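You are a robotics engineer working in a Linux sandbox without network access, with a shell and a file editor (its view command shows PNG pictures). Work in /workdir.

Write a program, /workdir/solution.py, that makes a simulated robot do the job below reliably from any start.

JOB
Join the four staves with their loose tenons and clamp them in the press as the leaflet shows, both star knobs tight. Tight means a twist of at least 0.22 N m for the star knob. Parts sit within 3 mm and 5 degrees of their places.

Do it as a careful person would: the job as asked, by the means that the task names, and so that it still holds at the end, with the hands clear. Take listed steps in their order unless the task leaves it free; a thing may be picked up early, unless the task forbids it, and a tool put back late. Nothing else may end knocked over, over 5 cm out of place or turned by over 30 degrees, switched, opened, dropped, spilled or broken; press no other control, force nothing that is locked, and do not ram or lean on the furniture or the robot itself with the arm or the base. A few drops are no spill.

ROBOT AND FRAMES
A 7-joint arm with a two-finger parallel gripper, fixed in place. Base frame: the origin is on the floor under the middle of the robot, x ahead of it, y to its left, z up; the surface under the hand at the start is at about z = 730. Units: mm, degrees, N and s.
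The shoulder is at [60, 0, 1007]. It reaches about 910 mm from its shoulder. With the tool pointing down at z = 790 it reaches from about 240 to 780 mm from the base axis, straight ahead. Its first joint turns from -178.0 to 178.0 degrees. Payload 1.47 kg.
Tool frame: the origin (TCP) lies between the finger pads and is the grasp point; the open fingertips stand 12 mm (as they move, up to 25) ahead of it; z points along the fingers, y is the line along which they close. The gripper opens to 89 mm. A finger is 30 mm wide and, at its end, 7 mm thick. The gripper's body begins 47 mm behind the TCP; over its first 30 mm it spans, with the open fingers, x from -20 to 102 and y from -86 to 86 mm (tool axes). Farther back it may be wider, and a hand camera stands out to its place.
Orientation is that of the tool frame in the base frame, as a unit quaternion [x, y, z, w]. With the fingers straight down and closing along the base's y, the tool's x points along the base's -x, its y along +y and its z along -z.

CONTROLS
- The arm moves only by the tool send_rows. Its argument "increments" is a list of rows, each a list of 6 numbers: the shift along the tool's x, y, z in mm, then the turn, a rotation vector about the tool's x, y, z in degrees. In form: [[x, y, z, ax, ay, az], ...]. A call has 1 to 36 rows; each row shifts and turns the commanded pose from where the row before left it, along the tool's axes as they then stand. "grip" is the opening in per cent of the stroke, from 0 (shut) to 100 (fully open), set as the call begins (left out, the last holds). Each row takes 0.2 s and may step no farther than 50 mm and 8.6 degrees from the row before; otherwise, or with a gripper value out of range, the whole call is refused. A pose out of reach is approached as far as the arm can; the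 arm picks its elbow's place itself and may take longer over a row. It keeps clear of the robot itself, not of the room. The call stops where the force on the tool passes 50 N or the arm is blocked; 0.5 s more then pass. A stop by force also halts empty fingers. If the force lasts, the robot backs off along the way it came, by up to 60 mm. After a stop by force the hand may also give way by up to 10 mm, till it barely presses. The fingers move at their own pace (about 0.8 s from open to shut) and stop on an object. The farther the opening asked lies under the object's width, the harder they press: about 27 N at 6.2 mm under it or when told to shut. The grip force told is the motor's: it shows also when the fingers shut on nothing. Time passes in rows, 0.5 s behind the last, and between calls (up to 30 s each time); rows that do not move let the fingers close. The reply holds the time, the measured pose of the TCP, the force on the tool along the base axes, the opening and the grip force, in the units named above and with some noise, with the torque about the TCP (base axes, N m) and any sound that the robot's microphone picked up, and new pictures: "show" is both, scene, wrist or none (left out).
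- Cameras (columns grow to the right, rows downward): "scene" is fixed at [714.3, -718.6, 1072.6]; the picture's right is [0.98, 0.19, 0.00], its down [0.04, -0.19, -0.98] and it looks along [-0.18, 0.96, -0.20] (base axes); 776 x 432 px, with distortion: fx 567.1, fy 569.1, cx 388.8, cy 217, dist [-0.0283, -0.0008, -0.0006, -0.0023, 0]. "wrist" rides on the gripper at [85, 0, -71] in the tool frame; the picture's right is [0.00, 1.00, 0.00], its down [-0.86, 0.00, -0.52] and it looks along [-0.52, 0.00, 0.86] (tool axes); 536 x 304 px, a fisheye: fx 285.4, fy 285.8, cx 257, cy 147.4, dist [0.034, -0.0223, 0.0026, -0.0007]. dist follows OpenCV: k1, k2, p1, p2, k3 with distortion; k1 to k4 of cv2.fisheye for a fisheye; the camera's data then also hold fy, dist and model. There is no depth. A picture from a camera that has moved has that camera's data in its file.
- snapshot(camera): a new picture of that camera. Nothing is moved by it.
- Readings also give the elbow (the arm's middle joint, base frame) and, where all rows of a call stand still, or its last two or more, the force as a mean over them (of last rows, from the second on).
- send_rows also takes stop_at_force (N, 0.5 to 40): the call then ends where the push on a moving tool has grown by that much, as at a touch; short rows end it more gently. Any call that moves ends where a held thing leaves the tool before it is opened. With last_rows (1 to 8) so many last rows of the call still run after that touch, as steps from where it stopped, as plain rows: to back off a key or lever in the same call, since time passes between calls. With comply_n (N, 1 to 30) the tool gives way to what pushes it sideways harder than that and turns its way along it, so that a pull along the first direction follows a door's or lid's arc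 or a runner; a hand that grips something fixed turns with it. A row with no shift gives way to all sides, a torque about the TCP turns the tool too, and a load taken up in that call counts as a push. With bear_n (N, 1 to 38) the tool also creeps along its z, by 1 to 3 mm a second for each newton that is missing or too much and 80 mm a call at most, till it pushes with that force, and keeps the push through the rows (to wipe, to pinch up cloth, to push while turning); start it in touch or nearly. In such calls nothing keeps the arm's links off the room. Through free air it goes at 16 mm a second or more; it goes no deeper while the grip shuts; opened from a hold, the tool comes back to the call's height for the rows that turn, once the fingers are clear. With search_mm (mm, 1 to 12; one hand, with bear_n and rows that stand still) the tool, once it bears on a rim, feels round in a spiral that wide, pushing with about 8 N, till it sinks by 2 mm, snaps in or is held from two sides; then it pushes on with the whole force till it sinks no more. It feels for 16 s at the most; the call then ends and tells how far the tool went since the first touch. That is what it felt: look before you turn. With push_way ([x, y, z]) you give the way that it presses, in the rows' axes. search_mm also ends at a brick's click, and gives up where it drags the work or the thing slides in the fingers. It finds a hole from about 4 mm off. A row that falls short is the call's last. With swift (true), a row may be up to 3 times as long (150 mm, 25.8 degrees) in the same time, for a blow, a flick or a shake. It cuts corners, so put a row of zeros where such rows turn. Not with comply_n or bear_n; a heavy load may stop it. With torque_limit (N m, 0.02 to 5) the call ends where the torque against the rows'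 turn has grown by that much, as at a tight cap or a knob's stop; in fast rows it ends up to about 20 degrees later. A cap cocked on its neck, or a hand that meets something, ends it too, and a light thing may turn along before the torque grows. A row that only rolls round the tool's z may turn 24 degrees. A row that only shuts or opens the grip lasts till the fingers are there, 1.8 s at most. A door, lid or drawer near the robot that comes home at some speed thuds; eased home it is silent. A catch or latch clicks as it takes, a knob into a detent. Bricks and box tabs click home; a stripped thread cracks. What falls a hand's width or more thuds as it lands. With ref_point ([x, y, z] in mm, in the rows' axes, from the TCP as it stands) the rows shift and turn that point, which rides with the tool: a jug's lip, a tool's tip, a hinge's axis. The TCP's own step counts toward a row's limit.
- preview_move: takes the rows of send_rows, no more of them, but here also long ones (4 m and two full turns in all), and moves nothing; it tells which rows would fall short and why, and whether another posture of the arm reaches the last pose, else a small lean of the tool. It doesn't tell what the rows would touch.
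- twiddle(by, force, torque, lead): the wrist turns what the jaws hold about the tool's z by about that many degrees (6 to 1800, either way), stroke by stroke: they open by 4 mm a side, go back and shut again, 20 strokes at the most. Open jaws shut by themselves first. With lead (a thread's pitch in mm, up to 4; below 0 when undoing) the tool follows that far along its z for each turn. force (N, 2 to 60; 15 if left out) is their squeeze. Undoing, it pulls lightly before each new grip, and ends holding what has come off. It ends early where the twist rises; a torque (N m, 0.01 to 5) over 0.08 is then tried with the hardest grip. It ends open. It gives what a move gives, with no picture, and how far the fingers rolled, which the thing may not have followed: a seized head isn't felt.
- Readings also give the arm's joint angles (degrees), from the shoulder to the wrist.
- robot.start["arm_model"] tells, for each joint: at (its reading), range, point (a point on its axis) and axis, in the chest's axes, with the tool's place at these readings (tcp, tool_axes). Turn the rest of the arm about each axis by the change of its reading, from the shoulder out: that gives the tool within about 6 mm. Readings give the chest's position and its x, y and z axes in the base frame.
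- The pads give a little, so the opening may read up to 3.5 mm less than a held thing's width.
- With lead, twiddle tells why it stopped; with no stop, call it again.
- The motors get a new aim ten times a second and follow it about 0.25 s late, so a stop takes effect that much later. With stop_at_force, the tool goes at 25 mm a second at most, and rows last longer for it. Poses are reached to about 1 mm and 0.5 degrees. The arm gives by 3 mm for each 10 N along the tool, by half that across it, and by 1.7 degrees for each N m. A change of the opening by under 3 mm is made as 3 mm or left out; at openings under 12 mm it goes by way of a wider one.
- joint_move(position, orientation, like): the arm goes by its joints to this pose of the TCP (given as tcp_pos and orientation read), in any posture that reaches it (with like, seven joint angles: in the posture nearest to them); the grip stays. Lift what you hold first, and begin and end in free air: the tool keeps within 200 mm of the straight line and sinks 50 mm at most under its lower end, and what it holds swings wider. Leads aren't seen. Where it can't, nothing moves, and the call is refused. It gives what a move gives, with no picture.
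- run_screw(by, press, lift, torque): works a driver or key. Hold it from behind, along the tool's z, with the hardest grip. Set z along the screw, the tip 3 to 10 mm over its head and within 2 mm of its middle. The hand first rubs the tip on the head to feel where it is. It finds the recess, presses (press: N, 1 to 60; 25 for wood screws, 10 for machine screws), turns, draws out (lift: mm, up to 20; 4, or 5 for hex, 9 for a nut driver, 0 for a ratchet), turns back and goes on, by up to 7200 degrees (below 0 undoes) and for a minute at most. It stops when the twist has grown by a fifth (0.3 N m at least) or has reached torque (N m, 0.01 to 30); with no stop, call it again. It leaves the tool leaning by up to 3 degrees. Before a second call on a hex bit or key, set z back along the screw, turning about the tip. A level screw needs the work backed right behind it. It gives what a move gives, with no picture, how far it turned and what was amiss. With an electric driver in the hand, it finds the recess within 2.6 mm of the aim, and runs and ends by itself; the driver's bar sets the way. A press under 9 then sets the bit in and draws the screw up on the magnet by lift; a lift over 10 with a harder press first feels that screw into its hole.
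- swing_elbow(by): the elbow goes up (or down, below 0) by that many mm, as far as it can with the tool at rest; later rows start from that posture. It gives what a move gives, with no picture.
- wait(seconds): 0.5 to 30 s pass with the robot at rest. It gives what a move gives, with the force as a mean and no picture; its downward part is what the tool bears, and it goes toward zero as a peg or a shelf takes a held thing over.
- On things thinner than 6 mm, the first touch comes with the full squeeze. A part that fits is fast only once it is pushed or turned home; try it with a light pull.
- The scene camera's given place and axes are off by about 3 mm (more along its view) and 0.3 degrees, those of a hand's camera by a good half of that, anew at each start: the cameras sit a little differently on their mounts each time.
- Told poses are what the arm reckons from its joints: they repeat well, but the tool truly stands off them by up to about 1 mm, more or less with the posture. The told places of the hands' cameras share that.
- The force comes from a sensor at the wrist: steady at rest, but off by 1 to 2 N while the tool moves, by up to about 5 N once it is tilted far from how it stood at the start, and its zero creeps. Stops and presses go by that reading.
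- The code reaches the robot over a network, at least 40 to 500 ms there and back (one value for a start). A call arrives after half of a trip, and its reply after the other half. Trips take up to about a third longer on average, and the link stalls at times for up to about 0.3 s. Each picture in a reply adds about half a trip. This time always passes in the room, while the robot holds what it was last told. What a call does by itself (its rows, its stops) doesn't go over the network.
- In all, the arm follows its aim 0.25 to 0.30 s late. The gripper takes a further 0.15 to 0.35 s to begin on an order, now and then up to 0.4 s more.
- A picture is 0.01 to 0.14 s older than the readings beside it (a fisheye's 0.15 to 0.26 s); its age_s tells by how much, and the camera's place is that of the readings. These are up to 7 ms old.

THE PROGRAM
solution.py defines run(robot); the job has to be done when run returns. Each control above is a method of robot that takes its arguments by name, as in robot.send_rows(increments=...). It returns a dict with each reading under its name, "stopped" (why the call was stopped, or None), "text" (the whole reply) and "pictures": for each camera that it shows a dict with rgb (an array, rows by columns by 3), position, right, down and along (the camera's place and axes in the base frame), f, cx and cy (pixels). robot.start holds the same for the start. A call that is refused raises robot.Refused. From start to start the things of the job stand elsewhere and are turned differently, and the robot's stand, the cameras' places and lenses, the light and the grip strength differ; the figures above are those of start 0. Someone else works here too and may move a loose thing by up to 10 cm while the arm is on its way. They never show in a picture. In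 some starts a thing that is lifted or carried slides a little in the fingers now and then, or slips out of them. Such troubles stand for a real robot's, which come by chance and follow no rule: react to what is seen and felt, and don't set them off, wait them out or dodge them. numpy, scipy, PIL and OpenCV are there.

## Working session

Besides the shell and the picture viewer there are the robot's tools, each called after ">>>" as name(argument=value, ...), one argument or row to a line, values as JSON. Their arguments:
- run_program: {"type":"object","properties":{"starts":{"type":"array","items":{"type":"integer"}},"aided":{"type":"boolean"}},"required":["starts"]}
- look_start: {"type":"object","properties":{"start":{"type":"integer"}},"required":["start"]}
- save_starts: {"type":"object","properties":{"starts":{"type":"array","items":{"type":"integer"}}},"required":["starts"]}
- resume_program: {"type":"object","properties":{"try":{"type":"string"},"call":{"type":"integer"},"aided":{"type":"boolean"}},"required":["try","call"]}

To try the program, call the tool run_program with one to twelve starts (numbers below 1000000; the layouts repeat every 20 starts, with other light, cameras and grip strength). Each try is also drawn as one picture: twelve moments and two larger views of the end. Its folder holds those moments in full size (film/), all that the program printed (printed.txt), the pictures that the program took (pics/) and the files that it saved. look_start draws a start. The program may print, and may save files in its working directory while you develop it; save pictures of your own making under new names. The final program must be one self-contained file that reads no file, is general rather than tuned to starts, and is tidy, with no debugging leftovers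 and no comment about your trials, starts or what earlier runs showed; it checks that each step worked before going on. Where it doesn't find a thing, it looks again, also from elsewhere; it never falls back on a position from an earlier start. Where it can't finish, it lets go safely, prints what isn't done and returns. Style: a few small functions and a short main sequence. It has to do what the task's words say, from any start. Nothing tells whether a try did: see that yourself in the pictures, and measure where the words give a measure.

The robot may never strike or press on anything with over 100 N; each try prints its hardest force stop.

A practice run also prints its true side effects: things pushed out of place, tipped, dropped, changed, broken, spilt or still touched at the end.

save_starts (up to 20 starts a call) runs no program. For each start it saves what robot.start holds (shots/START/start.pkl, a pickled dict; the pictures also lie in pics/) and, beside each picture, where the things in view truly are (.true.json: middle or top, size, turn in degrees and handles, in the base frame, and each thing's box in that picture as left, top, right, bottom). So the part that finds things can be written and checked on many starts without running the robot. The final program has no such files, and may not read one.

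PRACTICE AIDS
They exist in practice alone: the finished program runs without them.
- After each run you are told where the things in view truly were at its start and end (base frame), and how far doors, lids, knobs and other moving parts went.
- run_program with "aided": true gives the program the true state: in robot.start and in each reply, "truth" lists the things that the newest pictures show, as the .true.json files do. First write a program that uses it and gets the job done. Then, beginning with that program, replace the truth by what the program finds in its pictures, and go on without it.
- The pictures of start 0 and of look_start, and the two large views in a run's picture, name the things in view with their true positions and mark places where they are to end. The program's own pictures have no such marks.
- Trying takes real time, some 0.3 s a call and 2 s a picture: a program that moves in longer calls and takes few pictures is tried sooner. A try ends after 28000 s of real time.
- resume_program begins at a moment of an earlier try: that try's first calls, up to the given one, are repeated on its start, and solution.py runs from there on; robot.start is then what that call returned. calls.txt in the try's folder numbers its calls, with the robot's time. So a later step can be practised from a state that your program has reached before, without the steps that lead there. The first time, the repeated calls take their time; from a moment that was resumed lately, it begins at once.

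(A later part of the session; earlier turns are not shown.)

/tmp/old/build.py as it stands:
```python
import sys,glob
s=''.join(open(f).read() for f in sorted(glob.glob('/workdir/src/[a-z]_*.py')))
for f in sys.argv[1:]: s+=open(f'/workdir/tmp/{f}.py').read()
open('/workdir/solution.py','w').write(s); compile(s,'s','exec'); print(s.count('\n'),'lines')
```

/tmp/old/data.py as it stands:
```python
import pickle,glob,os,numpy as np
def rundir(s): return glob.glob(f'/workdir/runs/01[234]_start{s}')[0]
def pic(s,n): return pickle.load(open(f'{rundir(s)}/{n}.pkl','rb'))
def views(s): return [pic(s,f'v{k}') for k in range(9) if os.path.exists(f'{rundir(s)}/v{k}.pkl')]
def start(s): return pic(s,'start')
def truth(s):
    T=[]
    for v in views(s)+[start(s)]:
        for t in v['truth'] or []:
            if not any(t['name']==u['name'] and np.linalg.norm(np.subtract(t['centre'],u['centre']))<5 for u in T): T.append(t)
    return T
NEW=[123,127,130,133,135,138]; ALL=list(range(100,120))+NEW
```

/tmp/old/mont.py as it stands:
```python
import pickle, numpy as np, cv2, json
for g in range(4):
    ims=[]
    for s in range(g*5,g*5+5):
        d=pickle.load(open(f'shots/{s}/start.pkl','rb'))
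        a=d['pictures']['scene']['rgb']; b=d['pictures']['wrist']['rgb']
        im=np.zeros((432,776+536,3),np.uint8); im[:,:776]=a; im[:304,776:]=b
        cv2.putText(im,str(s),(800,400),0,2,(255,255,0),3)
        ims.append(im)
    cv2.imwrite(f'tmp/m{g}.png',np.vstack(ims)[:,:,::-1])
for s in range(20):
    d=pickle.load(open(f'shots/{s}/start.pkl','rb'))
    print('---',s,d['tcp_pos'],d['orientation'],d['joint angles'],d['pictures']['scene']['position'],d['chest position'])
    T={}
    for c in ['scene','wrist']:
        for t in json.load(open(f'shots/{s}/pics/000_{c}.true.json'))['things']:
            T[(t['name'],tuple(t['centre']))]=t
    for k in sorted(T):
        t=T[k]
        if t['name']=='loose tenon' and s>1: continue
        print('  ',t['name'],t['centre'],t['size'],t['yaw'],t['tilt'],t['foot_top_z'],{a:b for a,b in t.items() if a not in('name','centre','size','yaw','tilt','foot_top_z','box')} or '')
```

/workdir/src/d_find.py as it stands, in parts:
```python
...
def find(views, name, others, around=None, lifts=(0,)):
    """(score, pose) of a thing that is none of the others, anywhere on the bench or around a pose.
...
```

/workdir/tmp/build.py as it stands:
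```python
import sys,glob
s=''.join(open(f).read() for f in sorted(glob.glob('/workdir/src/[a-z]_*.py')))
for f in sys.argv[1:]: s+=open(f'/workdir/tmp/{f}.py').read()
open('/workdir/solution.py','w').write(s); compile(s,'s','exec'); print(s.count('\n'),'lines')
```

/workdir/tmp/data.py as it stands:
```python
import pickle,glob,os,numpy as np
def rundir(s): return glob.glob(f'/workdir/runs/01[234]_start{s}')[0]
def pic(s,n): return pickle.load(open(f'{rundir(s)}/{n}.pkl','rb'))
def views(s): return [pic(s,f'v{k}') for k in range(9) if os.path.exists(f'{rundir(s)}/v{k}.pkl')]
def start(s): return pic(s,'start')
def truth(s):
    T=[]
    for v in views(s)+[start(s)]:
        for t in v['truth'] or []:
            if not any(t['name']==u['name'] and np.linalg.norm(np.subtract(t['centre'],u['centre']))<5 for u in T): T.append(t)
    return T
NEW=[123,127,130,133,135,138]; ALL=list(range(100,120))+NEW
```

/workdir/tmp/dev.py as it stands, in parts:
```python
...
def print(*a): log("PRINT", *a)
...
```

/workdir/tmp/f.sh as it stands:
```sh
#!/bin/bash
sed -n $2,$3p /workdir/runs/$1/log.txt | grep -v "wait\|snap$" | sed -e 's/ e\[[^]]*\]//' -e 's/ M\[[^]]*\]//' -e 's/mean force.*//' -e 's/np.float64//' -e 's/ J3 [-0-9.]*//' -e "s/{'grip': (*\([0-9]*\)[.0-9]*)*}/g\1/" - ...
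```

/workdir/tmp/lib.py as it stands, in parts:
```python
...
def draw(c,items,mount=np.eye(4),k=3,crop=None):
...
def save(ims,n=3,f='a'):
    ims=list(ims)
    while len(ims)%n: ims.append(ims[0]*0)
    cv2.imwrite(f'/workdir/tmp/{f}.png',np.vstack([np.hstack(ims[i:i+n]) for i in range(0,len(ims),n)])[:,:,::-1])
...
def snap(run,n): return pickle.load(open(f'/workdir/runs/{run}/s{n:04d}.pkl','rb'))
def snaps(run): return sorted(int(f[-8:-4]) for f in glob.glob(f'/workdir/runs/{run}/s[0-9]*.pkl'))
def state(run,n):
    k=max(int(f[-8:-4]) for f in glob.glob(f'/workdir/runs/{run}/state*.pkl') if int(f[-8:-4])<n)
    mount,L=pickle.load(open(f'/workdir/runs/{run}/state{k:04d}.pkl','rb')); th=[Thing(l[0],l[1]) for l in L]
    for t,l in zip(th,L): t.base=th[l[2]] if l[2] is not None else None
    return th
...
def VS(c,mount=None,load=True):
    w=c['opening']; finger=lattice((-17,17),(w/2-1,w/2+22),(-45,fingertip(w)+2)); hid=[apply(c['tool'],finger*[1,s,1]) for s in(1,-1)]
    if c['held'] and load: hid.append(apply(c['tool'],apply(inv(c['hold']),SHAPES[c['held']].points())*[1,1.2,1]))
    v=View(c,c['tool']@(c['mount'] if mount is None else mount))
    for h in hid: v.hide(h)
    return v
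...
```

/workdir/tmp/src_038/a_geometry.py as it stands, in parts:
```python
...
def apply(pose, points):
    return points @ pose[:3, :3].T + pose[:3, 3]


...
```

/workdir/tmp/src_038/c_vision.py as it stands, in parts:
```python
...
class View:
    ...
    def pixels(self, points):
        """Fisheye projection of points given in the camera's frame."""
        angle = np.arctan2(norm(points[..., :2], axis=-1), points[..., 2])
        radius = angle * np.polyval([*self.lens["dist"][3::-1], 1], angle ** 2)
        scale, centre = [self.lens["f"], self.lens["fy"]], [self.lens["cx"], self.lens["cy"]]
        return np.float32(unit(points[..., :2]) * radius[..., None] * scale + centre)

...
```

```bash
cd /workdir; cat src/d_find.py
```

```text
# ---------------------------------------------------------------- finding things

TABLE_HEIGHT, SHOULDER = 730, np.array([60, 0, 0])
SEEN, SURE = 0.33, 0.55  # shares of a thing's edges that have to show
COLOUR_AXES = np.float32([[1 / 3, 1 / 3, 1 / 3], [1, -1, 0], [0, 1, -1]])
# Pairs of points just inside and just outside the outline of a tenon that lies flat.
TENON_RIM = np.array([[(12, y), (18, y)] for y in (-6, 0, 6)] + [[(x, 7), (x, 13)] for x in (-11, -4, 4, 11)])
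TENON_RIM = np.r_[TENON_RIM, -TENON_RIM]


def score_of(entry):
    return entry[0]


def best_of(scored):
    return max(scored, key=score_of)[1]


def radius_of(pose):
    return norm((pose[:3, 3] - SHOULDER)[:2])


def room(points, things, upward=4):
    """How far each point stays from the things; a gap above a thing counts `upward` times."""
    gaps = np.full(len(points), 1e3)
    for thing in things:
        local = apply(inv(thing.pose), points)
        for middle, size in thing.shape.boxes:
            outside = np.maximum(np.abs(local - middle) - np.divide(size, 2), 0) * [1, 1, upward]
            gaps = np.minimum(gaps, norm(outside, axis=1))
    return gaps


def on_bench(points, things):
    """Which points lie over the bench, and not behind the leaflet."""
    along, inward, _ = np.moveaxis(apply(inv(things[0].pose), points), -1, 0)
    sheets = [apply(inv(thing.pose), points) for thing in things if thing.name == "leaflet"]
    hidden = np.any([(np.abs(local[..., 0]) < 280) & (local[..., 2] < 0) for local in sheets], axis=0)
    return (np.abs(along - 40) < 590) & (-200 < inward) & (inward < 385) & ~hidden


def grid(plane, span, cell):
    return apply(plane, np.dstack(np.meshgrid(*(np.arange(-side / 2, side / 2, cell) for side in span), [0])))


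def in_sight(view, points, things):
    """Which points of a grid the camera sees past the things."""
    def past(thing):
        local = inv(thing.pose)
        return unblocked(apply(local, points.reshape(-1, 3)), apply(local, view.camera[:3, 3]), thing.shape.boxes)

    return np.all([past(thing) for thing in things], axis=0).reshape(points.shape[:2]) if things else True


def blend(views, points, measure, unseen, things=()):
    """A measure of the colours that the views show at a grid of points; the closer views count more."""
    total, weights = 0, 0
    for view in views:
        seen = np.float32(apply(inv(view.camera), points))
        value = measure(np.log(view.sample(seen)) @ COLOUR_AXES.T)
        weight = np.isfinite(value) * in_sight(view, points, things) * (400 / norm(seen, axis=2)) ** 4
        total, weights = total + np.nan_to_num(value) * weight, weights + weight
    return np.float32(np.where(weights > 0, total + np.nan_to_num(unseen) * 0.02, unseen * 0.02) / (weights + 0.02))


def colour_map(views, shape, points):
    """How well the views agree that the points of a grid have a shape's colour (0 to 1).

    The woods differ mostly in brightness; the round parts are known by their hue, in light or shade.
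    """
    def likeness(colours):
        off = (colours - shape.colour) / np.float32([0.4 if shape.round else 0.25, 0.06, 0.06])
        return np.log(0.1 + np.exp(-0.5 * (off ** 2).sum(2)))

    return np.exp(blend(views, points, likeness, np.log(0.1))) - 0.1


def stand_out(picture, outline):
    """How far a face of this outline (in cells) would stand out from its surroundings, at each cell."""
    half = int(np.abs(outline).max()) + 7
    face = np.zeros((2 * half + 1,) * 2, np.float32)
    cv2.fillPoly(face, [np.int32(16 * (outline + half))], 1, shift=4)
    rim = cv2.dilate(face, np.ones((9, 9))) - cv2.dilate(face, np.ones((3, 3)))
    inside, around = (cv2.filter2D(picture, -1, k / k.sum()) for k in (face, rim))
    return inside * (1 - around) ** 2


def spots(views, shape, outline, plane, span, allowed=lambda points: True, cell=3):
    """The likeliest places of a shape's face with this outline in a rectangle of a plane, as (score, pose)."""
    points = grid(plane, span, cell)
    picture = colour_map(views, shape, points)
    length, width = np.ptp(outline, axis=0)
    yaws = [0] if length < 1.2 * width else np.arange(0, 180, 3)
    scores = np.array([stand_out(picture, outline @ frame(yaw=-yaw)[:2, :2] / cell) for yaw in yaws])
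    best = (scores.max(0).ravel() * allowed(points.reshape(-1, 3))).reshape(picture.shape)
    enough = max(0.05, 0.4 * best.max())
    for _ in range(8):
        score, (column, row) = cv2.minMaxLoc(best)[1::2]
        if score > enough:
            yield score, rigid(plane[:3, :3], points[row, column]) @ frame(yaw=yaws[scores[:, row, column].argmax()])
        cv2.circle(best, (column, row), int(max(length / 3, 30) / cell), 0, -1)


def ground(points, things):
    """The height of the upright things under each point."""
    heights = np.zeros(len(points))
    for thing in things:
        local = apply(inv(thing.pose), points)
        for middle, size in thing.shape.boxes if tilt(thing.pose) < 5 else ():
            over = np.all(np.abs(local - middle)[:, :2] < np.divide(size[:2], 2) - 2, axis=1)
            heights = np.maximum(heights, over * (thing.pose[2, 3] + middle[2] + size[2] / 2))
    return heights


def set_down(shape, middle, level):
    """The pose of a shape whose middle is placed and turned so, once it has sunk onto a level (or one per point)."""
    pose = middle @ frame(z=shape.height / 2)
    return raised(pose, np.max(level - apply(pose, shape.points())[:, 2]))


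def ring_guesses(shape, spot, others):
    """The ways in which a spacer or a knob may rest at a spot: flat, leaning, on its rim or on its back."""
    ways = [(0, 0)] + [(yaw, lean) for yaw in range(0, 360, 30) for lean in (44, 90)]
    phases = {0: (0,), 44: (0,), 90: (0,)}
    if shape.lobed:
        ways, phases = ways + [(0, 180)], {0: (0, 20, 40), 44: (0, 30), 90: (30,), 180: (0, 20, 40)}
    spot = frame(*spot[:3, 3], heading(spot[:3, 3] - SHOULDER))
    levels = np.unique(ground(apply(spot, np.c_[circle(shape.length + 8), np.zeros(16)]), others))
    return [set_down(shape, spot @ frame(yaw=yaw, pitch=lean) @ frame(yaw=phase), level)
            for yaw, lean in ways for phase in phases[lean] for level in levels[:2]]


def bar_guesses(shape, spot, turn, others):
    """The ways in which an oblong thing, turned so, may rest near a spot: level, or with one end up on something."""
    def on_ground(middle):
        return set_down(shape, middle, ground(apply(middle @ frame(z=shape.height / 2), shape.points()), others))

    leans = np.arange(-15, 16, 1.5) if shape.long and shape.bite and abs(turn[2, 0]) < 0.5 else (0,)
    reach = np.array([-8, 0, 8]) * (1 if shape.length > 100 else 0.4)
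    return [min((on_ground(spot @ frame(x, 0.6 * y, pitch=lean) @ turn) for lean in leans),
                key=lambda pose: pose[2, 3] - pose[2, 2] * shape.height / 2) for x, y in product(reach, reach)]


def lies_flat(pose):
    return np.abs(pose[2, :3]).max() > np.cos(np.radians(1.2))


def refit(views, shape, guess):
    """(share of edges met, pose) of a thing near a guess; what lies flat stays so."""
    up = np.abs(guess[2, :3]).round()
    spread = np.r_[4 - 3.9 * up, 0.001 + 8 * up] if lies_flat(guess) else [4, 4, 4, 6, 6, 8]
    return fit(views, shape, guess, spread)[:2]


def nearest(views, pose, count=3):
    return sorted(views, key=lambda view: apart(view.camera, pose))[:count]


def find_lying_tenon(views, others, plane, span, cell=1.5):
    """(score, pose) of a tenon that lies flat: an oblong that is lighter and warmer than its surroundings all round."""
    shape, points = SHAPES["tenon"], grid(plane, span, cell)
    level = ground(points.reshape(-1, 3), others).reshape(points.shape[:2])
    points[..., 2] = level + shape.width
    glow = blend(views, points, lambda colours: colours @ np.float32([1, 0, 4]), np.nan, others[1:])
    glow = cv2.GaussianBlur(glow, (3, 3), 0)
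    free = (cv2.dilate(level, np.ones((11, 11))) < level + 12) & on_bench(points, others) & np.isfinite(glow)
    likely = free * np.where(level > plane[2, 3] + 23, 0.7, 1) * (colour_map(views, shape, points) + 0.01) ** 0.2
    found = []
    for yaw in range(0, 180, 10):
        rim = np.int32((TENON_RIM @ frame(yaw=-yaw)[:2, :2] / cell).round())
        steps = np.maximum(0, [np.roll(glow, -inner, (1, 0)) - np.roll(glow, -outer, (1, 0)) for inner, outer in rim])
        marks = np.nan_to_num(0.03 + steps / (steps + 0.1), nan=0.6)
        score, (column, row) = cv2.minMaxLoc(np.exp(np.log(marks).mean(0)) * likely)[1::2]
        middle = rigid(plane[:3, :3], points[row, column] - [0, 0, shape.width / 2]) @ frame(yaw=yaw + 90, roll=90)
        found.append((score, (score, middle @ frame(z=shape.height / 2))))
    score, pose = best_of(found)
    return score ** 1.6, refit(nearest(views, pose), shape, pose)[1]


def find_by_outline(views, name, others, plane, span, lifts):
    """(share of edges met, pose) of a thing in any of its postures, found by the colour and outline of its top."""
    shape = SHAPES[name]
    postures = [(frame(), shape.outline, shape.height + lift) for lift in lifts]
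    if shape.bite and shape.long:
        postures += [(frame(roll=90), rectangle(shape.length, shape.height), shape.width + lift) for lift in lifts]
    if name in STAVES:
        postures += [(frame(pitch=end), rectangle(shape.height, shape.width), shape.length) for end in (90, -90)]

    def allowed(points):
        free = [room(points + [0, 0, rise], others[1:], 1) > 0.4 * shape.width for rise in (6, 90)]
        free += [norm((points - twin.pose[:3, 3])[:, :2], axis=1) > shape.width for twin in others if twin.name == name]
        return np.all(free, axis=0) & on_bench(points, others)

    found = [(0, (0, None))]
    for turn, outline, height in postures:
        for score, spot in spots(views, shape, outline, raised(plane, height), span, allowed):
            for guess in ring_guesses(shape, spot, others) if shape.round else bar_guesses(shape, spot, turn, others):
                met, pose = refit(nearest(views, spot), shape, guess)
                points = apply(pose, shape.points())
                rests = abs(np.min(points[:, 2] - ground(points, others))) < 3 and lies_flat(guess) == lies_flat(pose)
                if rests and allowed(points.mean(0)[None])[0]:
                    found.append((met * score ** 0.3 * (1 if lies_flat(pose) else 0.9), (met, pose)))
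    return best_of(found)


def find(views, name, others, around=None, lifts=(0,)):
    """(score, pose) of a thing that is none of the others, anywhere on the bench or around a pose.

    lifts: how far above the mat it may lie.
    """
    plane, span = others[0].pose @ frame(40, 90, -4), (1260, 660)
    if around is not None:
        plane[:2, 3], span = around[:2, 3], (SHAPES[name].length + 300,) * 2
    if name != "tenon":
        return find_by_outline(views, name, others, plane, span, lifts)
    lying = find_lying_tenon(views, others, plane, span)
    if score_of(lying) < SURE and around is not None:
        met, pose = find_by_outline(views, name, others, plane, span, (0,))
        if met > SURE and pose[2, 3] < plane[2, 3] + 40:
            return met, pose
    return lying


def brightness(view, points):
    """The log brightness of points against the mat's; nan where the view does not show them."""
    return np.log(view.sample(apply(inv(view.camera), points)[None])[0]).mean(1)


def fills_hole(views, tenon, unseen=-1):
    """Whether a tenon stands at this pose; if not, its dark hole shows. unseen: the brightness of what is hidden."""
    axis = apply(tenon, np.outer([0, -7, -15], [0, 0, 1]))
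    return any(np.nan_to_num(brightness(view, axis), nan=unseen).min() > -0.18 for view in views)


def darkness_of_holes(views, shape, pose):
    """How well a stave's mortises show where this pose would have them."""
    total = 0
    for view, (quarter, holes) in product(views, ((0, shape.holes), (2, shape.holes_below))):
        face = pose @ shape.face(quarter)
        for hole in holes:
            points = apply(face, np.r_[hole.mean(0), 0] + np.outer([0, -18, 18], [1, 0, 0]))
            (inside, *beside), ray = brightness(view, points), view.camera[:3, 3] - points[0]
            weight = max(unit(ray) @ face[:3, 2] - 0.2, 0) * (400 / norm(ray)) ** 2
            total += weight * np.nan_to_num(0.82 - np.exp(inside - np.mean(beside)))
    return total


def find_mat(views):
    """The mat, with its y pointing away from the robot."""
    shape, fits = SHAPES["mat"], []
    plane = frame(300, 0, TABLE_HEIGHT + shape.height)
    for _, spot in spots(views, shape, shape.outline, plane, (1600, 2000), cell=10):
        spot = spot @ frame(yaw=180 * (spot[:2, 1] @ spot[:2, 3] < 0))
        fits += [fit(views, shape, spot @ frame(x, y, yaw=yaw), [15, 15, 0.3, 0.001, 0.001, 3], (12, 8, 5, 3, 2))
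                 for x, y, yaw in product((-12, 0, 12), (-8, 8), (-1.5, 1.5))]
    expect(fits, "the mat is not in sight")
    return Thing("mat", best_of(fits))


def find_leaflet(views, mat):
    """The leaflet that leans behind the mat, found by where its paper begins: a list of one thing, or none."""
    shape = SHAPES["leaflet"]
    points = grid(mat.pose @ frame(0, 240, -8), (1400, 240), 3)
    strip = cv2.blur(colour_map(views, shape, points), (int(shape.length / 3), 6), borderType=cv2.BORDER_CONSTANT)
    score, (column, row) = cv2.minMaxLoc(strip[6:] - 2 * strip[:-6])[1::2]
    foot = rigid(mat.pose[:3, :3], points[row + 3, column])
    guesses = [foot @ frame(x, roll=63) @ frame(y=shape.width / 2) for x in range(-30, 31, 15)]
    fits = [fit(views, shape, guess, [20, 3, 5, 0.3, 0.1, 1], (10, 7, 5, 3, 2)) for guess in guesses]
    return [Thing("leaflet", best_of(fits))] if score > 0.08 else []
```

```bash
cd /workdir; bash tmp/f.sh 040_start527 925 975 170; grep -n "setback\|find\|tenon" runs/040_start527/log.txt | cut -c1-160 | head -60
```

```text
> locate knob @call 820
 821 join [372.8 -106.3 1054.4] F[0.6 0.9 0.3] op13.9 J7 -114.6 
 824 join [301.9 -225.2 1054.3] F[0.1 0.8 -0.1] op13.9 J7 -113.7 
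find: knob met 0.61 [221.5 -77.3 750.3] y170.8 t46.8 T[226 -85 744] y89 t45 d(local)[-0.6 1.7 0.7]
easiest_grasp: None
easiest_grasp: cost 52.2 face [0. 0. 1.] lean 65 at [11.9 0. 13.1] open 64
827 joint_move EXC it found no way there; nothing moved
 828 join [248.7 -88.7 1054.2] F[0 0.6 -0.4] op13.9 J7 -157 
 829 send2 [221.6 -75.8 1053.9] F[-0.1 0.9 0.1] op13.9 J7 -155.6 
 830 send8 g71 [220.9 -75 857.7] F[0.2 0.9 0] op63.5 J7 -155.7 
refit: knob met 0.70 [220.5 -78.4 748.7] y168.5 t46.1 moved [1.6 0.7 -1.4 -2. ] T[226 -85 744] y89 t45 d(local)[-2.3 1.1 2.1]
refit: knob met 0.32 [220.4 -78.4 749.6] y-171.5 t46.1 moved [1.5 0.6 -0.6 -2.5] T[226 -85 744] y89 t45 d(local)[-1.4 1.4 1.3]
refit: knob met 0.69 [220.5 -78.6 748.6] y167.8 t45.8 moved [1.3 1.3 -1.5 17.2] T[226 -85 744] y89 t45 d(local)[-2.4 1.1 2.2]
 833 send4 [219.8 -77.5 796.4] F[0 1.2 -0.1] op63.5 J7 -160.3 
 834 send8 f8 [219.6 -78 766.1] F[0.2 0.7 0] op63.5 J7 -162.5 
 835 send1 g0 [221.2 -78.6 768.2] F[1.9 0 3.9] op41.5/28 J7 -162.1 
 836 send5 [219.3 -78 769.6] F[0 -0.6 -0.5] op41.5 J7 -162.4 stopped in row 1: the force on the tool passed its limit at 50 N (the readings are from after the stop); the 
 837 send12 [220.9 -78.2 1065.6] F[0.1 0.9 -0.3] op41.5 J7 -153.2 stops so far: 1 the hardest at 50 N
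 838 send2 [219.6 -78 1065.9] F[0.1 0.7 -0.7] op41.5 J7 -153.1 stops so far: 1 the hardest at 50 N
> set_aside @call 838
 839 join [505.5 515.2 1064.2] F[-0.1 0.7 -0.2] op41.5 J7 71.4 stops so far: 1 the hardest at 50 N
 840 send9 [506.3 515.7 839.5] F[0.4 0.8 -0.1] op41.5 J7 134.8 stops so far: 1 the hardest at 50 N
 841 send15 f5 [506.2 515.6 786.6] F[0.4 0.7 -0.1] op41.5 J7 143.6 stops so far: 1 the hardest at 50 N
 842 send9 f2.5 [506.5 515.7 776.9] F[0.3 0.6 0.6] op41.5 J7 144.8 STOP9
 843 send1 g62 [506.5 515.7 776.9] F[0.3 0.5 0] op55.1 J7 144.7 
 844 send5 [488.7 504.8 851.4] F[0.6 0.8 -0.3] op55.1 J7 134.8 stops so far: 1 the hardest at 50 N
 845 send8 [488.3 504.4 1051.7] F[0.3 0.4 0] op55.1 J7 77.4 stops so far: 1 the hardest at 50 N
> locate tenon @call 845
 846 join [387.2 -42.7 1054.4] F[0.6 0.9 -0.3] op55.1 J7 -114.5 stops so far: 1 the hardest at 50 N
 849 join [340.3 -174.2 1054.4] F[0.4 0.6 0.2] op55.1 J7 -113.7 stops so far: 1 the hardest at 50 N
refit: tenon met 0.25 [236. -57.7 733. ] y52.6 t90 moved [1.4 0. -0.5 0. ] T[466 -205 760] y-90 t0 d(local)[22.6 27. 287.2]
find: tenon met 0.35 [234.8 -22.3 733. ] y40.6 t90 T[455 95 846] y-89 t0 d(local)[243.5 113. 69.3]
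 852 join [390.1 -1.3 1054.1] F[0.2 0.4 0] op55.1 J7 -114.1 stops so far: 1 the hardest at 50 N
 855 join [359.9 -138.2 1054] F[0.5 0.8 0.2] op55.1 J7 -114.3 stops so far: 1 the hardest at 50 N
find: tenon met 0.34 [234.2 -9.7 733. ] y40.5 t90 T[455 95 846] y-89 t0 d(local)[235.8 113. 79. ]
 858 join [569 -234.4 1054] F[0.3 0.8 0.1] op55.1 J7 -105.7 stops so far: 1 the hardest at 50 N
2:> seat tenon tool goal [454.4 185.6 873.5] @call 0
14:PRINT the tenon sticks in its mortise
25:==== assemble (Step(part='tenon', landmark='maple', x=45, z=15, depth=15),) @call 17
47:  35 snap tenon T[325.0, 209.0, 1041.0] y-90.0 t0 d(local)[ 0.7 -0.1  0.9]
52:  39 snap tenon T[454.0, 96.0, 907.0] y-90.0 t0 d(local)[0.3 0.2 0.9]
54:> seat tenon tool goal [454.2  96.4 873.1] @call 39
67:refit: tenon met 0.36 [454.7  97.4 861. ] y-89.1 t0.0 moved [-1.2  0.5 -0.   0.6] T[455.0, 95.0, 846.0] y-89.0 t0 d(local)[ 2.4  0.3 -0. ] (0.0s)
92:PRINT setback: a tenon has left its mortise
114:refit: tenon met 0.41 [452.5 188.6 861. ] y-86.6 t0.0 moved [-2.2 -1.3 -0.   2.8] T[455.0, 95.0, 846.0] y-89.0 t0 d(local)[93.5 -3.1 -0. ] (0.0s)
115:> locate tenon @call 86
122:find: tenon met 0.34 [303.2  44.4 743. ] y5.5 t90.0 T[455.0, 95.0, 846.0] y-89.0 t0 d(local)[156.  103.  -20.8] (1.3s)
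129:find: tenon met 0.31 [233.9  77.4 733. ] y140.8 t90.0 T[455.0, 95.0, 846.0] y-89.0 t0 d(local)[-160.3  113.   168.3] (1.1s)
166:find: tenon met 0.29 [447.6 417.9 781. ] y24.1 t90.0 T[347.0, 386.0, 743.0] y129.0 t90 d(local)[-104.8  -38.     3. ] (29.6s)
173:find: tenon met 0.41 [535.1 570.1 733. ] y60.5 t90.0 T[347.0, 386.0, 743.0] y129.0 t90 d(local)[-252.8   10.   -58. ] (1.2s)
210:find: tenon met 0.30 [432.9 469.2 781. ] y58.6 t90.0 T[347.0, 386.0, 743.0] y129.0 t90 d(local)[-115.8  -38.   -14.8] (52.0s)
217:find: tenon met 0.32 [452.4 422.7 781. ] y46.1 t90.0 T[347.0, 386.0, 743.0] y129.0 t90 d(local)[-99.6 -38.  -35.5] (0.8s)
218:PRINT setback: the tenon is nowhere to be seen
232:refit: tenon met 0.43 [454.9 182.9 861. ] y-88.4 t0.0 moved [3.2 1.  0.  1.2] T[455.0, 95.0, 846.0] y-89.0 t0 d(local)[87.9 -2.4 -0. ] (0.0s)
233:> locate tenon @call 194
240:refit: tenon met 0.38 [453.4 185.  861. ] y-91.4 t0.0 moved [-1.3 -1.   0.  -1.5] T[455.0, 95.0, 846.0] y-89.0 t0 d(local)[89.9  3.8 -0. ] (0.0s)
241:find: tenon met 0.29 [317.1 238.9 765. ] y99.6 t90.0 T[347.0, 386.0, 743.0] y129.0 t90 d(local)[140. -22.  69.] (1.3s)
248:find: tenon met 0.35 [302.7  71.2 743. ] y173.3 t90.0 T[455.0, 95.0, 846.0] y-89.0 t0 d(local)[-148.5  103.    56.4] (1.6s)
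285:find: tenon met 0.30 [412.4  21.6 755. ] y7.7 t90.0 T[455.0, 95.0, 846.0] y-89.0 t0 d(local)[ 52.  91. -52.] (30.8s)
292:find: tenon met 0.28 [443.1 175.8 785. ] y93.4 t90.0 T[455.0, 95.0, 846.0] y-89.0 t0 d(local)[-81.4  61.   22.1] (1.4s)
329:find: tenon met 0.32 [440.7 480.7 743. ] y37.1 t90.0 T[347.0, 386.0, 743.0] y129.0 t90 d(local)[-131.8   -0.    33.9] (47.2s)
336:find: tenon met 0.31 [382.3 649.1 733. ] y128.3 t90.0 T[347.0, 386.0, 743.0] y129.0 t90 d(local)[-184.7   10.  -175.7] (0.8s)
337:PRINT setback: the tenon is nowhere to be seen
351:refit: tenon met 0.43 [455.  183.4 861. ] y-88.9 t0.0 moved [ 2.7  0.8 -0.   0.7] T[455.0, 95.0, 846.0] y-89.0 t0 d(local)[88.3 -1.6 -0. ] (0.0s)
352:> locate tenon @call 302
359:refit: tenon met 0.35 [455.5 184.9 861. ] y-89.8 t0.0 moved [-1.3  1.1 -0.   0.2] T[455.0, 95.0, 846.0] y-89.0 t0 d(local)[89.9 -0.9 -0. ] (0.0s)
360:find: tenon met 0.39 [302.6  49.1 743. ] y5.5 t90.0 T[455.0, 95.0, 846.0] y-89.0 t0 d(local)[156.1 103.  -16.2] (1.3s)
367:find: tenon met 0.31 [233.6  59.2 733. ] y39.7 t90.0 T[455.0, 95.0, 846.0] y-89.0 t0 d(local)[193.2 113.  128.8] (1.3s)
401:find: tenon met 0.30 [236.3 518.3 733. ] y78.8 t90.0 T[347.0, 386.0, 743.0] y129.0 t90 d(local)[-108.4   10.   149.2] (27.6s)
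408:find: tenon met 0.30 [229.8 407.4 733. ] y140.5 t90.0 T[347.0, 386.0, 743.0] y129.0 t90 d(local)[-104.1   10.    73. ] (1.4s)
445:find: tenon met 0.31 [433.4 467.3 781. ] y61.9 t90.0 T[347.0, 386.0, 743.0] y129.0 t90 d(local)[-112.4  -38.   -22.9] (45.2s)
452:find: tenon met 0.30 [453.2 423.3 781. ] y49.3 t90.0 T[347.0, 386.0, 743.0] y129.0 t90 d(local)[-97.5 -38.  -41.2] (1.0s)
453:PRINT setback: the tenon is nowhere to be seen
467:refit: tenon met 0.44 [454.8 182.9 861. ] y-88.8 t0.0 moved [3.5 1.1 0.  0.7] T[455.0, 95.0, 846.0] y-89.0 t0 d(local)[87.9 -1.7 -0. ] (0.0s)
468:> locate tenon @call 407
475:refit: tenon met 0.38 [453.8 183.6 861. ] y-85.6 t0.0 moved [ 0.1 -0.6 -0.   4.3] T[455.0, 95.0, 846.0] y-89.0 t0 d(local)[88.4 -5.6 -0. ] (0.0s)
476:find: tenon met 0.28 [429.  140.3 785. ] y142.7 t90.0 T[455.0, 95.0, 846.0] y-89.0 t0 d(local)[-48.2  61.   -5.3] (2.2s)
483:find: tenon met 0.32 [301.9  54.3 743. ] y5.9 t90.0 T[455.0, 95.0, 846.0] y-89.0 t0 d(local)[156.5 103.   -9.7] (1.6s)
520:find: tenon met 0.32 [411.1   9.1 755. ] y3.4 t90.0 T[455.0, 95.0, 846.0] y-89.0 t0 d(local)[ 48.9  91.  -68.2] (31.9s)
527:find: tenon met 0.30 [436.1 173.7 785. ] y138.8 t90.0 T[455.0, 95.0, 846.0] y-89.0 t0 d(local)[-66.   61.  -31.8] (1.4s)
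564:find: tenon met 0.32 [380.6 651.7 733. ] y137.8 t90.0 T[347.0, 386.0, 743.0] y129.0 t90 d(local)[-153.5   10.  -204.4] (48.3s)
571:find: tenon met 0.32 [232.1 493.7 733. ] y28.9 t90.0 T[347.0, 386.0, 743.0] y129.0 t90 d(local)[ 48.4  10.  164.8] (1.3s)
572:PRINT setback: the tenon is nowhere to be seen
586:refit: tenon met 0.44 [454.6 183.3 861. ] y-87.5 t0.0 moved [2.8 0.6 0.  2.1] T[455.0, 95.0, 846.0] y-89.0 t0 d(local)[88.2 -3.4 -0. ] (0.0s)
587:> locate tenon @call 515
594:refit: tenon met 0.43 [454.5 183.4 861. ] y-83.5 t0.0 moved [ 0.3  0.1 -0.   6.5] T[455.0, 95.0, 846.0] y-89.0 t0 d(local)[87.9 -9.6 -0. ] (0.0s)
595:find: tenon met 0.34 [301.6  58.9 743. ] y5.8 t90.0 T[455.0, 95.0, 846.0] y-89.0 t0 d(local)[156.3 103.   -5.3] (1.3s)
602:find: tenon met 0.35 [301.6  65.7 743. ] y2.5 t90.0 T[455.0, 95.0, 846.0] y-89.0 t0 d(local)[154.5 103.   -7.6] (1.4s)
639:find: tenon met 0.30 [411.6  21.1 755. ] y7.2 t90.0 T[455.0, 95.0, 846.0] y-89.0 t0 d(local)[ 52.3  91.  -52.8] (25.7s)
646:find: tenon met 0.31 [443.  174.9 785. ] y93.4 t90.0 T[455.0, 95.0, 846.0] y-89.0 t0 d(local)[-80.4  61.   22.3] (2.2s)
683:find: tenon met 0.37 [353.9 645.  733. ] y157.5 t90.0 T[347.0, 386.0, 743.0] y129.0 t90 d(local)[ -92.7   10.  -227. ] (45.1s)
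690:find: tenon met 0.30 [423.2 491.8 781. ] y58.3 t90.0 T[347.0, 386.0, 743.0] y129.0 t90 d(local)[-130.   -38.     5.7] (1.5s)
691:PRINT setback: the tenon is nowhere to be seen
705:refit: tenon met 0.42 [454.7 183.1 861. ] y-88.1 t0.0 moved [3.3 1.  0.  1.4] T[455.0, 95.0, 846.0] y-89.0 t0 d(local)[88.1 -2.6 -0. ] (0.0s)
706:> locate tenon @call 623
713:refit: tenon met 0.39 [455.6 184.3 861. ] y-89.0 t0.0 moved [-0.6  1.2 -0.   1. ] T[455.0, 95.0, 846.0] y-89.0 t0 d(local)[89.2 -2.2 -0. ] (0.0s)
```

```bash
cd /workdir; cat tmp/lib.py; cat tmp/mont.py; cat tmp/q12.py
```

```text
import sys,glob; sys.path.insert(0,'/workdir/tmp')
from data import *
exec(''.join(open(f).read() for f in sorted(glob.glob('/workdir/src/[a-z]_*.py'))))
np.set_printoptions(precision=2,suppress=True,linewidth=200)
JOB=BOARD+CLAMP
NAME={'walnut stave':'walnut','maple stave':'maple','cherry stave':'cherry','beech stave':'beech','clamp bar':'bar','nylon spacer':'spacer','star knob':'knob','panel press':'press','tenon block':'block','loose tenon':'tenon','striped board parts board':'mat','striped board leaflet':'leaflet'}
def tpose(t):
    z=782 if t['name']=='panel press' else t['foot_top_z'][1]
    if t['tilt']>10: z=t['centre'][2]
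    return frame(*t['centre'][:2],z,t['yaw'])
def toolof(c): return rigid(c['R'],c['tcp'])
def fingers(c):
    w=c['opening']/2; g=np.array(list(product(np.linspace(-17,17,3),(-1,22),np.linspace(-45,15+max(0,(89-2*w)/4),5))))
    return [apply(toolof(c),(g+[0,w,0])*[1,s,1]) for s in(1,-1)]
def camof(c): return rigid(np.transpose([c[k] for k in('right','down','along')]),c['position'])
def OV(c,hid,mount):
    v=View(c,camof(c)@mount)
    for h in hid: v.hide(h)
    return v
def V(c): return OV(c,fingers(c),np.eye(4))
def draw(c,items,mount=np.eye(4),k=3,crop=None):
    v=OV(c,[],np.eye(4)); im=cv2.resize(c['rgb'],None,fx=k,fy=k,interpolation=cv2.INTER_CUBIC); im=(255*(im/255)**.7).astype(np.uint8)
    for shape,pose in items:
        M=inv(v.camera@mount if norm(mount[:3,3])<20 else c['tool']@mount)@pose; P,T,A,B=shape.edges.transpose(1,0,2); r=P-inv(M)[:3,3]; seen=np.minimum((r*A).sum(1),(r*B).sum(1))<0
        q=(v.pixels(apply(M,P[seen]))+.5)*k-.5
        for x,y in q: cv2.circle(im,(int(x*16),int(y*16)),16,(255,0,0),-1,cv2.LINE_AA,4)
    if crop:
        x,y=q.mean(0).astype(int); im=cv2.getRectSubPix(im,(crop,crop),(float(x),float(y)))
    return im
def save(ims,n=3,f='a'):
    ims=list(ims)
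    while len(ims)%n: ims.append(ims[0]*0)
    cv2.imwrite(f'/workdir/tmp/{f}.png',np.vstack([np.hstack(ims[i:i+n]) for i in range(0,len(ims),n)])[:,:,::-1])
_M={}
def mountof(s):
    if s not in _M:
        P0=tpose([t for t in truth(s) if t['name']=='panel press'][0])
        vs=[V(pic(s,n)) for n in('c00','c01','c02','c10','c11','c12')] if s in NEW else [V(c) for c in views(s)]
        _M[s]=fit(vs,SHAPES['press'],P0,[5,5,2,.01,.01,2,2,2,2,.2,.2,.2] if s in NEW else [.7,.7,.5,.01,.01,.1,2,2,2,.2,.2,.2],(8,6,4,3,2,2,2))[2]
    return _M[s]
def VM(s,c):
    v=V(c); v.camera=v.camera@mountof(s); return v
def snap(run,n): return pickle.load(open(f'/workdir/runs/{run}/s{n:04d}.pkl','rb'))
def snaps(run): return sorted(int(f[-8:-4]) for f in glob.glob(f'/workdir/runs/{run}/s[0-9]*.pkl'))
def state(run,n):
    k=max(int(f[-8:-4]) for f in glob.glob(f'/workdir/runs/{run}/state*.pkl') if int(f[-8:-4])<n)
    mount,L=pickle.load(open(f'/workdir/runs/{run}/state{k:04d}.pkl','rb')); th=[Thing(l[0],l[1]) for l in L]
    for t,l in zip(th,L): t.base=th[l[2]] if l[2] is not None else None
    return th
_RM={}
def runmount(run):
    if run not in _RM:
        ns=snaps(run); m=snap(run,ns[-1])['mount']
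        if norm(m[:3,3])<20:
            P=named(state(run,130),'press').pose
            cs=[c for c in(snap(run,n) for n in ns if n<60) if norm(apply(inv(P),c['tool'][:3,3])[:2]*[1,6])<40]
            m0=inv(cs[0]['tool'])@camof(cs[0])
            m=m0@fit([VS(c,m0) for c in cs],SHAPES['press'],P,[5,5,2,.01,.01,2,3,3,3,.3,.3,.3],(8,6,4,3,2,2,2))[2]
        _RM[run]=m
    return _RM[run]
def VS(c,mount=None,load=True):
    w=c['opening']; finger=lattice((-17,17),(w/2-1,w/2+22),(-45,fingertip(w)+2)); hid=[apply(c['tool'],finger*[1,s,1]) for s in(1,-1)]
    if c['held'] and load: hid.append(apply(c['tool'],apply(inv(c['hold']),SHAPES[c['held']].points())*[1,1.2,1]))
    v=View(c,c['tool']@(c['mount'] if mount is None else mount))
    for h in hid: v.hide(h)
    return v
def tr(c,name,pose):
    ts=[t for t in c['truth'] if NAME.get(t['name'])==name]
    if not ts: return None
    m=apply(pose,np.array([0,0,-SHAPES[name].height/2])); t=min(ts,key=lambda t:norm(m-t['centre']))
    d=pose[:3,:3].T@(t['centre']-m)
    if name=='press': d[2]-=93
    return np.r_[d,(t['yaw']-heading(pose[:,0])+90)%180-90]
import sys,glob,cv2,numpy as np
run,a,b=sys.argv[1],float(sys.argv[2]),float(sys.argv[3]); cols=int(sys.argv[4]) if len(sys.argv)>4 else 3
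T={int(l.split()[0]):float(l.split()[1]) for l in open(f'/workdir/runs/{run}/calls.txt')}
ims=[]
for f in sorted(glob.glob(f'/workdir/runs/{run}/pics/*_wrist.png')):
    n=int(f.split('/')[-1].split('_')[0])
    if n in T and a<=T[n]<=b:
        im=cv2.imread(f); cv2.putText(im,f'{n} t{T[n]:.0f}',(4,18),0,.6,(0,255,255),2); ims.append(im)
ims+=[ims[0]*0]*(-len(ims)%cols)
cv2.imwrite('/workdir/tmp/a.png',np.vstack([np.hstack(ims[i:i+cols]) for i in range(0,len(ims),cols)])); print(len(ims))
from lib import *
# run  snaps  x,y,z -> crops round that point
ims=[]
for spec in sys.argv[1:]:
    run,ns,p=spec.split(':'); p=np.array([float(x) for x in p.split(',')])
    for n in ns.split(','):
        n=min(snaps(run),key=lambda k:abs(k-int(n))); c=snap(run,n); v=VS(c); k=4
        im=draw(c,[],k=k); x,y=(v.pixels(apply(inv(v.camera),p))+.5)*k-.5
        im=cv2.getRectSubPix(im,(420,420),(float(x),float(y))); cv2.putText(im,f'{run[-3:]}/{n}',(5,25),0,.8,(255,255,0),2); ims.append(im)
save(ims,4)
```

```bash
cd /workdir/tmp; cat > q20.py <<'E'
from lib import *
run='040_start527'; p=np.array([347,386,743.])
ims=[]
for n in snaps(run):
    if not 86<=n<=200: continue
    c=snap(run,n); v=VS(c); q=v.pixels(apply(inv(v.camera),p))
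    if 20<q[0]<516 and 20<q[1]<284 and apply(inv(v.camera),p)[2]>0:
        k=3; im=draw(c,[],k=k); x,y=(q+.5)*k-.5
        im=cv2.getRectSubPix(im,(320,320),(float(x),float(y))); cv2.putText(im,f'{n}',(5,25),0,.8,(255,255,0),2); ims.append(im)
print(len(ims)); save(ims[:12],4)
E
python q20.py
```

```text
13
```

View /workdir/tmp/a.png

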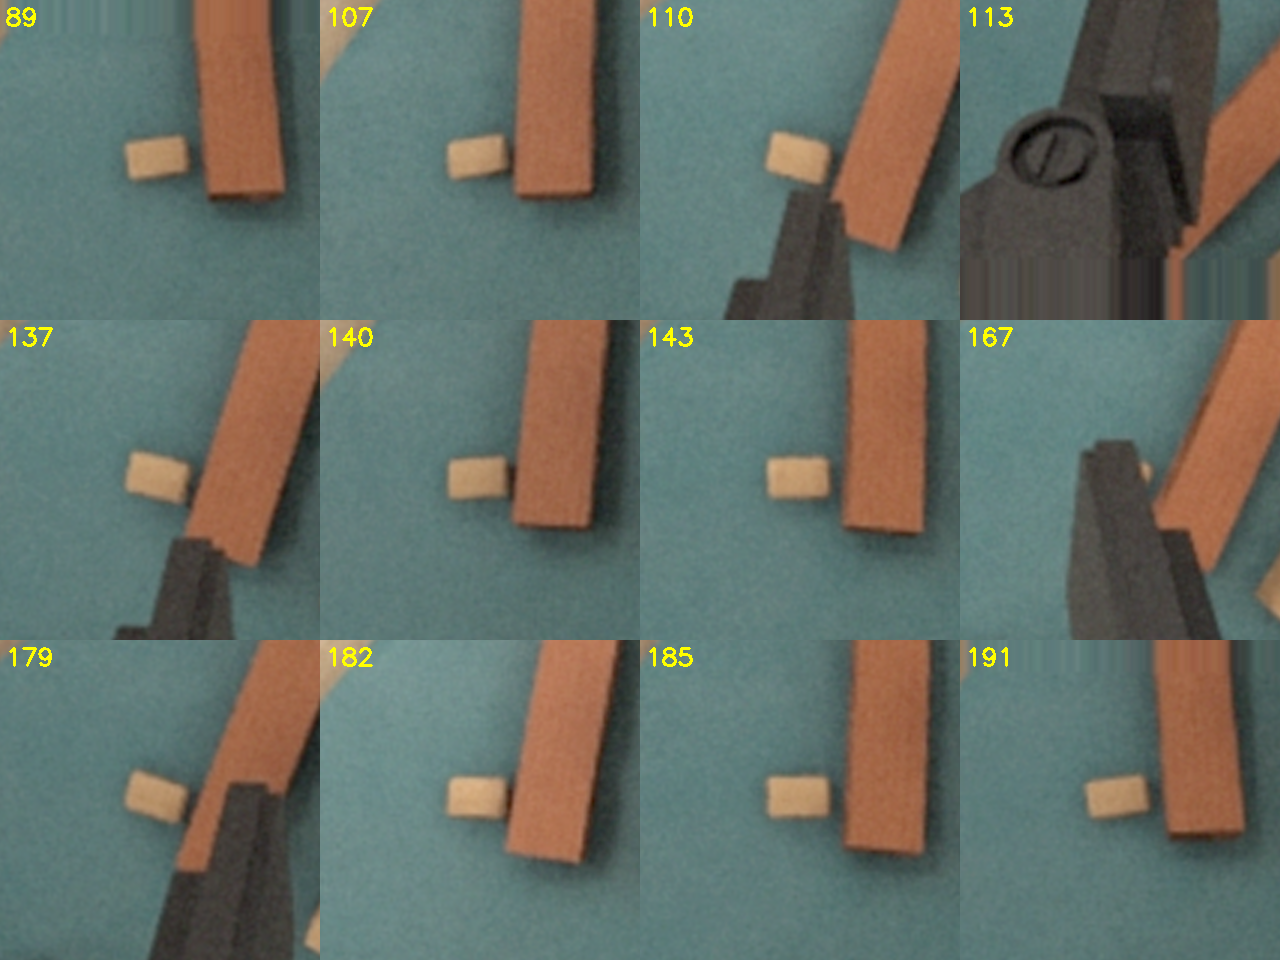

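```bash
cd /workdir/tmp; cat > q21.py <<'E'
from lib import *
run='040_start527'
th=state(run,60)
for t in th: print(t.name, t.pose[:3,3].round(), t.base.name if t.base else None)
vs=[VS(snap(run,n)) for n in snaps(run) if 86<=n<=140]
import re
# cherry as the program believed it after setting it aside
for fake in (1,0):
    others=[t for t in th if not (t.name=='spacer' and t is th[-1] and not fake)]
    s,p=find(vs,'tenon',others); print(fake,round(s,2),p[:3,3].round())
E
python q21.py; sed -n 92,114p ../runs/040_start527/log.txt | cut -c1-170
```

```text
mat [405. 140. 740.] None
leaflet [670. 409. 871.] None
press [454. 141. 782.] None
block [ 489. -154.  757.] None
walnut [454. 141. 812.] press
maple [454. 141. 846.] press
cherry [534. 452. 776.] None
bar [316.  87. 762.] None
beech [401. 521. 778.] None
spacer [ 405. -130.  750.] None
spacer [688.  16. 740.] None
knob [ 334. -217.  763.] None
knob [222. -78. 751.] None
tenon [454. 211. 827.] press
tenon [454.  71. 827.] press
tenon [454. 186. 861.] press
tenon [454.  96. 861.] press
tenon [ 465. -204.  775.] block
tenon [ 513. -204.  775.] block
1 0.88 [357. 396. 743.]
0 0.88 [357. 396. 743.]
PRINT setback: a tenon has left its mortise
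> set_aside  @call 67
  68 join  t513 [295.6, 460.2, 1064.2] e[ 0.9 -1.   0.6] F[-0.3, 0.2, -0.6] M[-0.03, -0.04, 0.0] op18.0 J3 8.8 J7 123.6 
  69 send9  t517 [294.8, 461.4, 838.9] e[0.1 0.2 0.3] F[-0.8, 0.0, -0.3] M[0.0, -0.12, 0.0] op18.0 J3 8.8 J7 125.6 
  70 send15 {'stop_at_force': 5} t520 [295.0, 461.8, 798.9] e[ 0.3  0.6 14.3] F[-0.3, -0.4, -0.9] M[0.06, -0.04, 0.0] op18.0 J3 8.3 J7 126.4 stopped in row 13: the force 
  71 send1 {'grip': 35.95505617977528} t521 [295.0, 462.0, 799.0] e[0.  0.2 0.1] F[-0.1, -0.4, -0.3] M[0.08, -0.02, 0.0] op32.5 J3 8.3 J7 126.4  mean force: [-0.25, -0.4,
  72 send5  t523 [294.4, 461.1, 884.6] e[-0.7 -0.9  0.6] F[-0.3, 0.0, -0.2] M[0.0, -0.03, 0.0] op32.5 J3 9.2 J7 125.0 
  73 send8  t525 [293.3, 460.5, 1051.0] e[-1.1 -0.6  1. ] F[-0.2, -0.1, 0.1] M[0.02, -0.03, 0.0] op32.5 J3 10.2 J7 124.0 
  74 send2  t526 [294.3, 461.2, 1050.0] e[-0.1  0.1 -0. ] F[-0.3, -0.2, -0.1] M[0.03, -0.05, -0.01] op32.5 J3 10.2 J7 124.0 
  75 join  t531 [393.2, 253.0, 1054.2] e[0.  0.3 0. ] F[0.4, -0.2, 0.6] M[-0.02, 0.03, 0.01] op32.5 J3 -1.6 J7 -111.5 
  76 wait  t532 [393.3, 252.8, 1054.3] e[0.1 0.1 0.1] F[0.4, -0.1, 0.4] M[-0.02, 0.03, 0.01] op32.5 J3 -1.6 J7 -111.5  mean force: [0.36, -0.15, 0.46]
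  77 snap
  78 join  t534 [477.0, -29.2, 1054.6] e[-0.2 -0.6  0.4] F[0.1, 0.5, 0.4] M[-0.1, 0.02, 0.0] op32.5 J3 -1.3 J7 -111.7 
  79 wait  t536 [477.7, -28.7, 1054.4] e[ 0.5 -0.1  0.2] F[-0.2, 0.5, 0.2] M[-0.08, -0.02, -0.02] op32.5 J3 -1.3 J7 -111.7  mean force: [-0.19, 0.42, 0.19]
  80 snap
refit: press met 0.64 [454.2 141.4 782. ] y-89.6 t0.0 moved [-2.8 -0.3 -0.   0.3] T[455.0, 140.0, 854.0] y-90.0 t0 d(local)[ 1.4  0.8 93. ] (0.0s)
  81 join  t537 [435.8, 220.6, 1054.2] e[-0.1  1.5  0. ] F[0.4, 0.2, 0.2] M[-0.04, 0.05, 0.02] op32.5 J3 2.4 J7 -111.3 
  82 wait  t538 [436.2, 219.4, 1054.2] e[0.3 0.3 0. ] F[-0.3, 0.1, 0.2] M[-0.02, -0.05, -0.02] op32.5 J3 2.4 J7 -111.3  mean force: [-0.25, 0.0, 0.23]
  83 snap
  84 join  t540 [485.7, 88.4, 1054.5] e[-0.2 -0.6  0.3] F[-0.1, -0.1, 0.7] M[-0.04, -0.01, -0.01] op32.5 J3 -6.9 J7 -111.0 
  85 wait  t541 [486.4, 88.8, 1054.5] e[ 0.5 -0.2  0.3] F[0.0, 0.1, 0.5] M[-0.05, 0.0, 0.0] op32.5 J3 -6.8 J7 -110.9  mean force: [0.1, 0.08, 0.58]
  86 snap
refit: tenon met 0.41 [452.5 188.6 861. ] y-86.6 t0.0 moved [-2.2 -1.3 -0.   2.8] T[455.0, 95.0, 846.0] y-89.0 t0 d(local)[93.5 -3.1 -0. ] (0.0s)
```

```bash
cd /workdir; python tmp/build.py; awk 'length>120' solution.py | wc -l; wc -l solution.py; cp solution.py tmp/final_041.py; rm -rf tmp/src_041; cp -r src tmp/src_041; diff tmp/final_038.py solution.py; python -m pyflakes solution.py 2>&1 | head; cd tmp; timeout 500 python mock.py 103 | tail -5
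```

```text
1502 lines
0
1502 solution.py
561,563c561,564
< def fills_hole(views, tenon):
<     """Whether a tenon stands at this pose; if not, its dark hole shows."""
<     return any(brightness(view, apply(tenon, np.outer([0, -7, -15], [0, 0, 1]))).min() > -0.18 for view in views)
---
> def fills_hole(views, tenon, unseen=-1):
>     """Whether a tenon stands at this pose; if not, its dark hole shows. unseen: the brightness of what is hidden."""
>     axis = apply(tenon, np.outer([0, -7, -15], [0, 0, 1]))
>     return any(np.nan_to_num(brightness(view, axis), nan=unseen).min() > -0.18 for view in views)
1214c1215
<     Where it sticks it is worked loose, except for a stave on its tenons: that would twist the stack.
---
>     Where it sticks it is worked loose, except in a tenon joint: that would twist the stack or tip the tenon.
1216,1217c1217,1218
<     on_tenons = arm.part.name in STAVES and arm.part.shape.holes_below
<     for attempt in range(2 if on_tenons else 7):
---
>     tenon, on_tenons = arm.part.name == "tenon", arm.part.name in STAVES and arm.part.shape.holes_below
>     for attempt in range(2 if tenon or on_tenons else 7):
1222a1224
>     expect(not tenon or arm.pose[2, 3] - level < 5, "the tenon sticks in its mortise")
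1238a1241,1259
> def tenon_steps(step):
>     """The steps that set the tenons onto which a step's stave goes."""
>     return BOARD[:BOARD.index(step)][-2:] if step.part in STAVES else []
> 
> 
> def fitted(things, step):
>     """The part that sits in a step's place; None if there is none."""
>     inside = (thing for thing in things if thing.name == step.part and thing.base is named(things, "press"))
>     return next((part for part in inside if apart(part.pose, goal_of(things, step)) < 20), None)
> 
> 
> def check_tenons(views, things, step):
>     """See that the tenons for a stave still stand; a try that failed may have pulled or knocked one out."""
>     for tenon in [fitted(things, below) for below in tenon_steps(step)]:
>         if not fills_hole(views, tenon.pose, unseen=0):
>             tenon.base, tenon.missed = None, True
>             raise Trouble("a tenon has left its mortise")
> 
> 
1255a1277,1278
>     if part.tries > 1:
>         check_tenons(views, things, step)
1343c1366,1369
<     """Fetch the part of a step and fit it."""
---
>     """Fetch the part of a step and fit it; a tenon that has come out goes back in first."""
>     for below in tenon_steps(step):
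>         if not fitted(things, below):
>             assemble(arm, things, below)
python3.13: No module named pyflakes
unreachable [ 463.1  -14.7 1068.4]
   maple t0 lean 0 cost 4 w18.0 0.7s
   spacer t0 lean 10 cost 10 w24.0 1.5s
   spacer t0 lean 45 cost 11 w24.0 2.1s
454 calls [np.float64(975.5), np.float64(975.3)]
```

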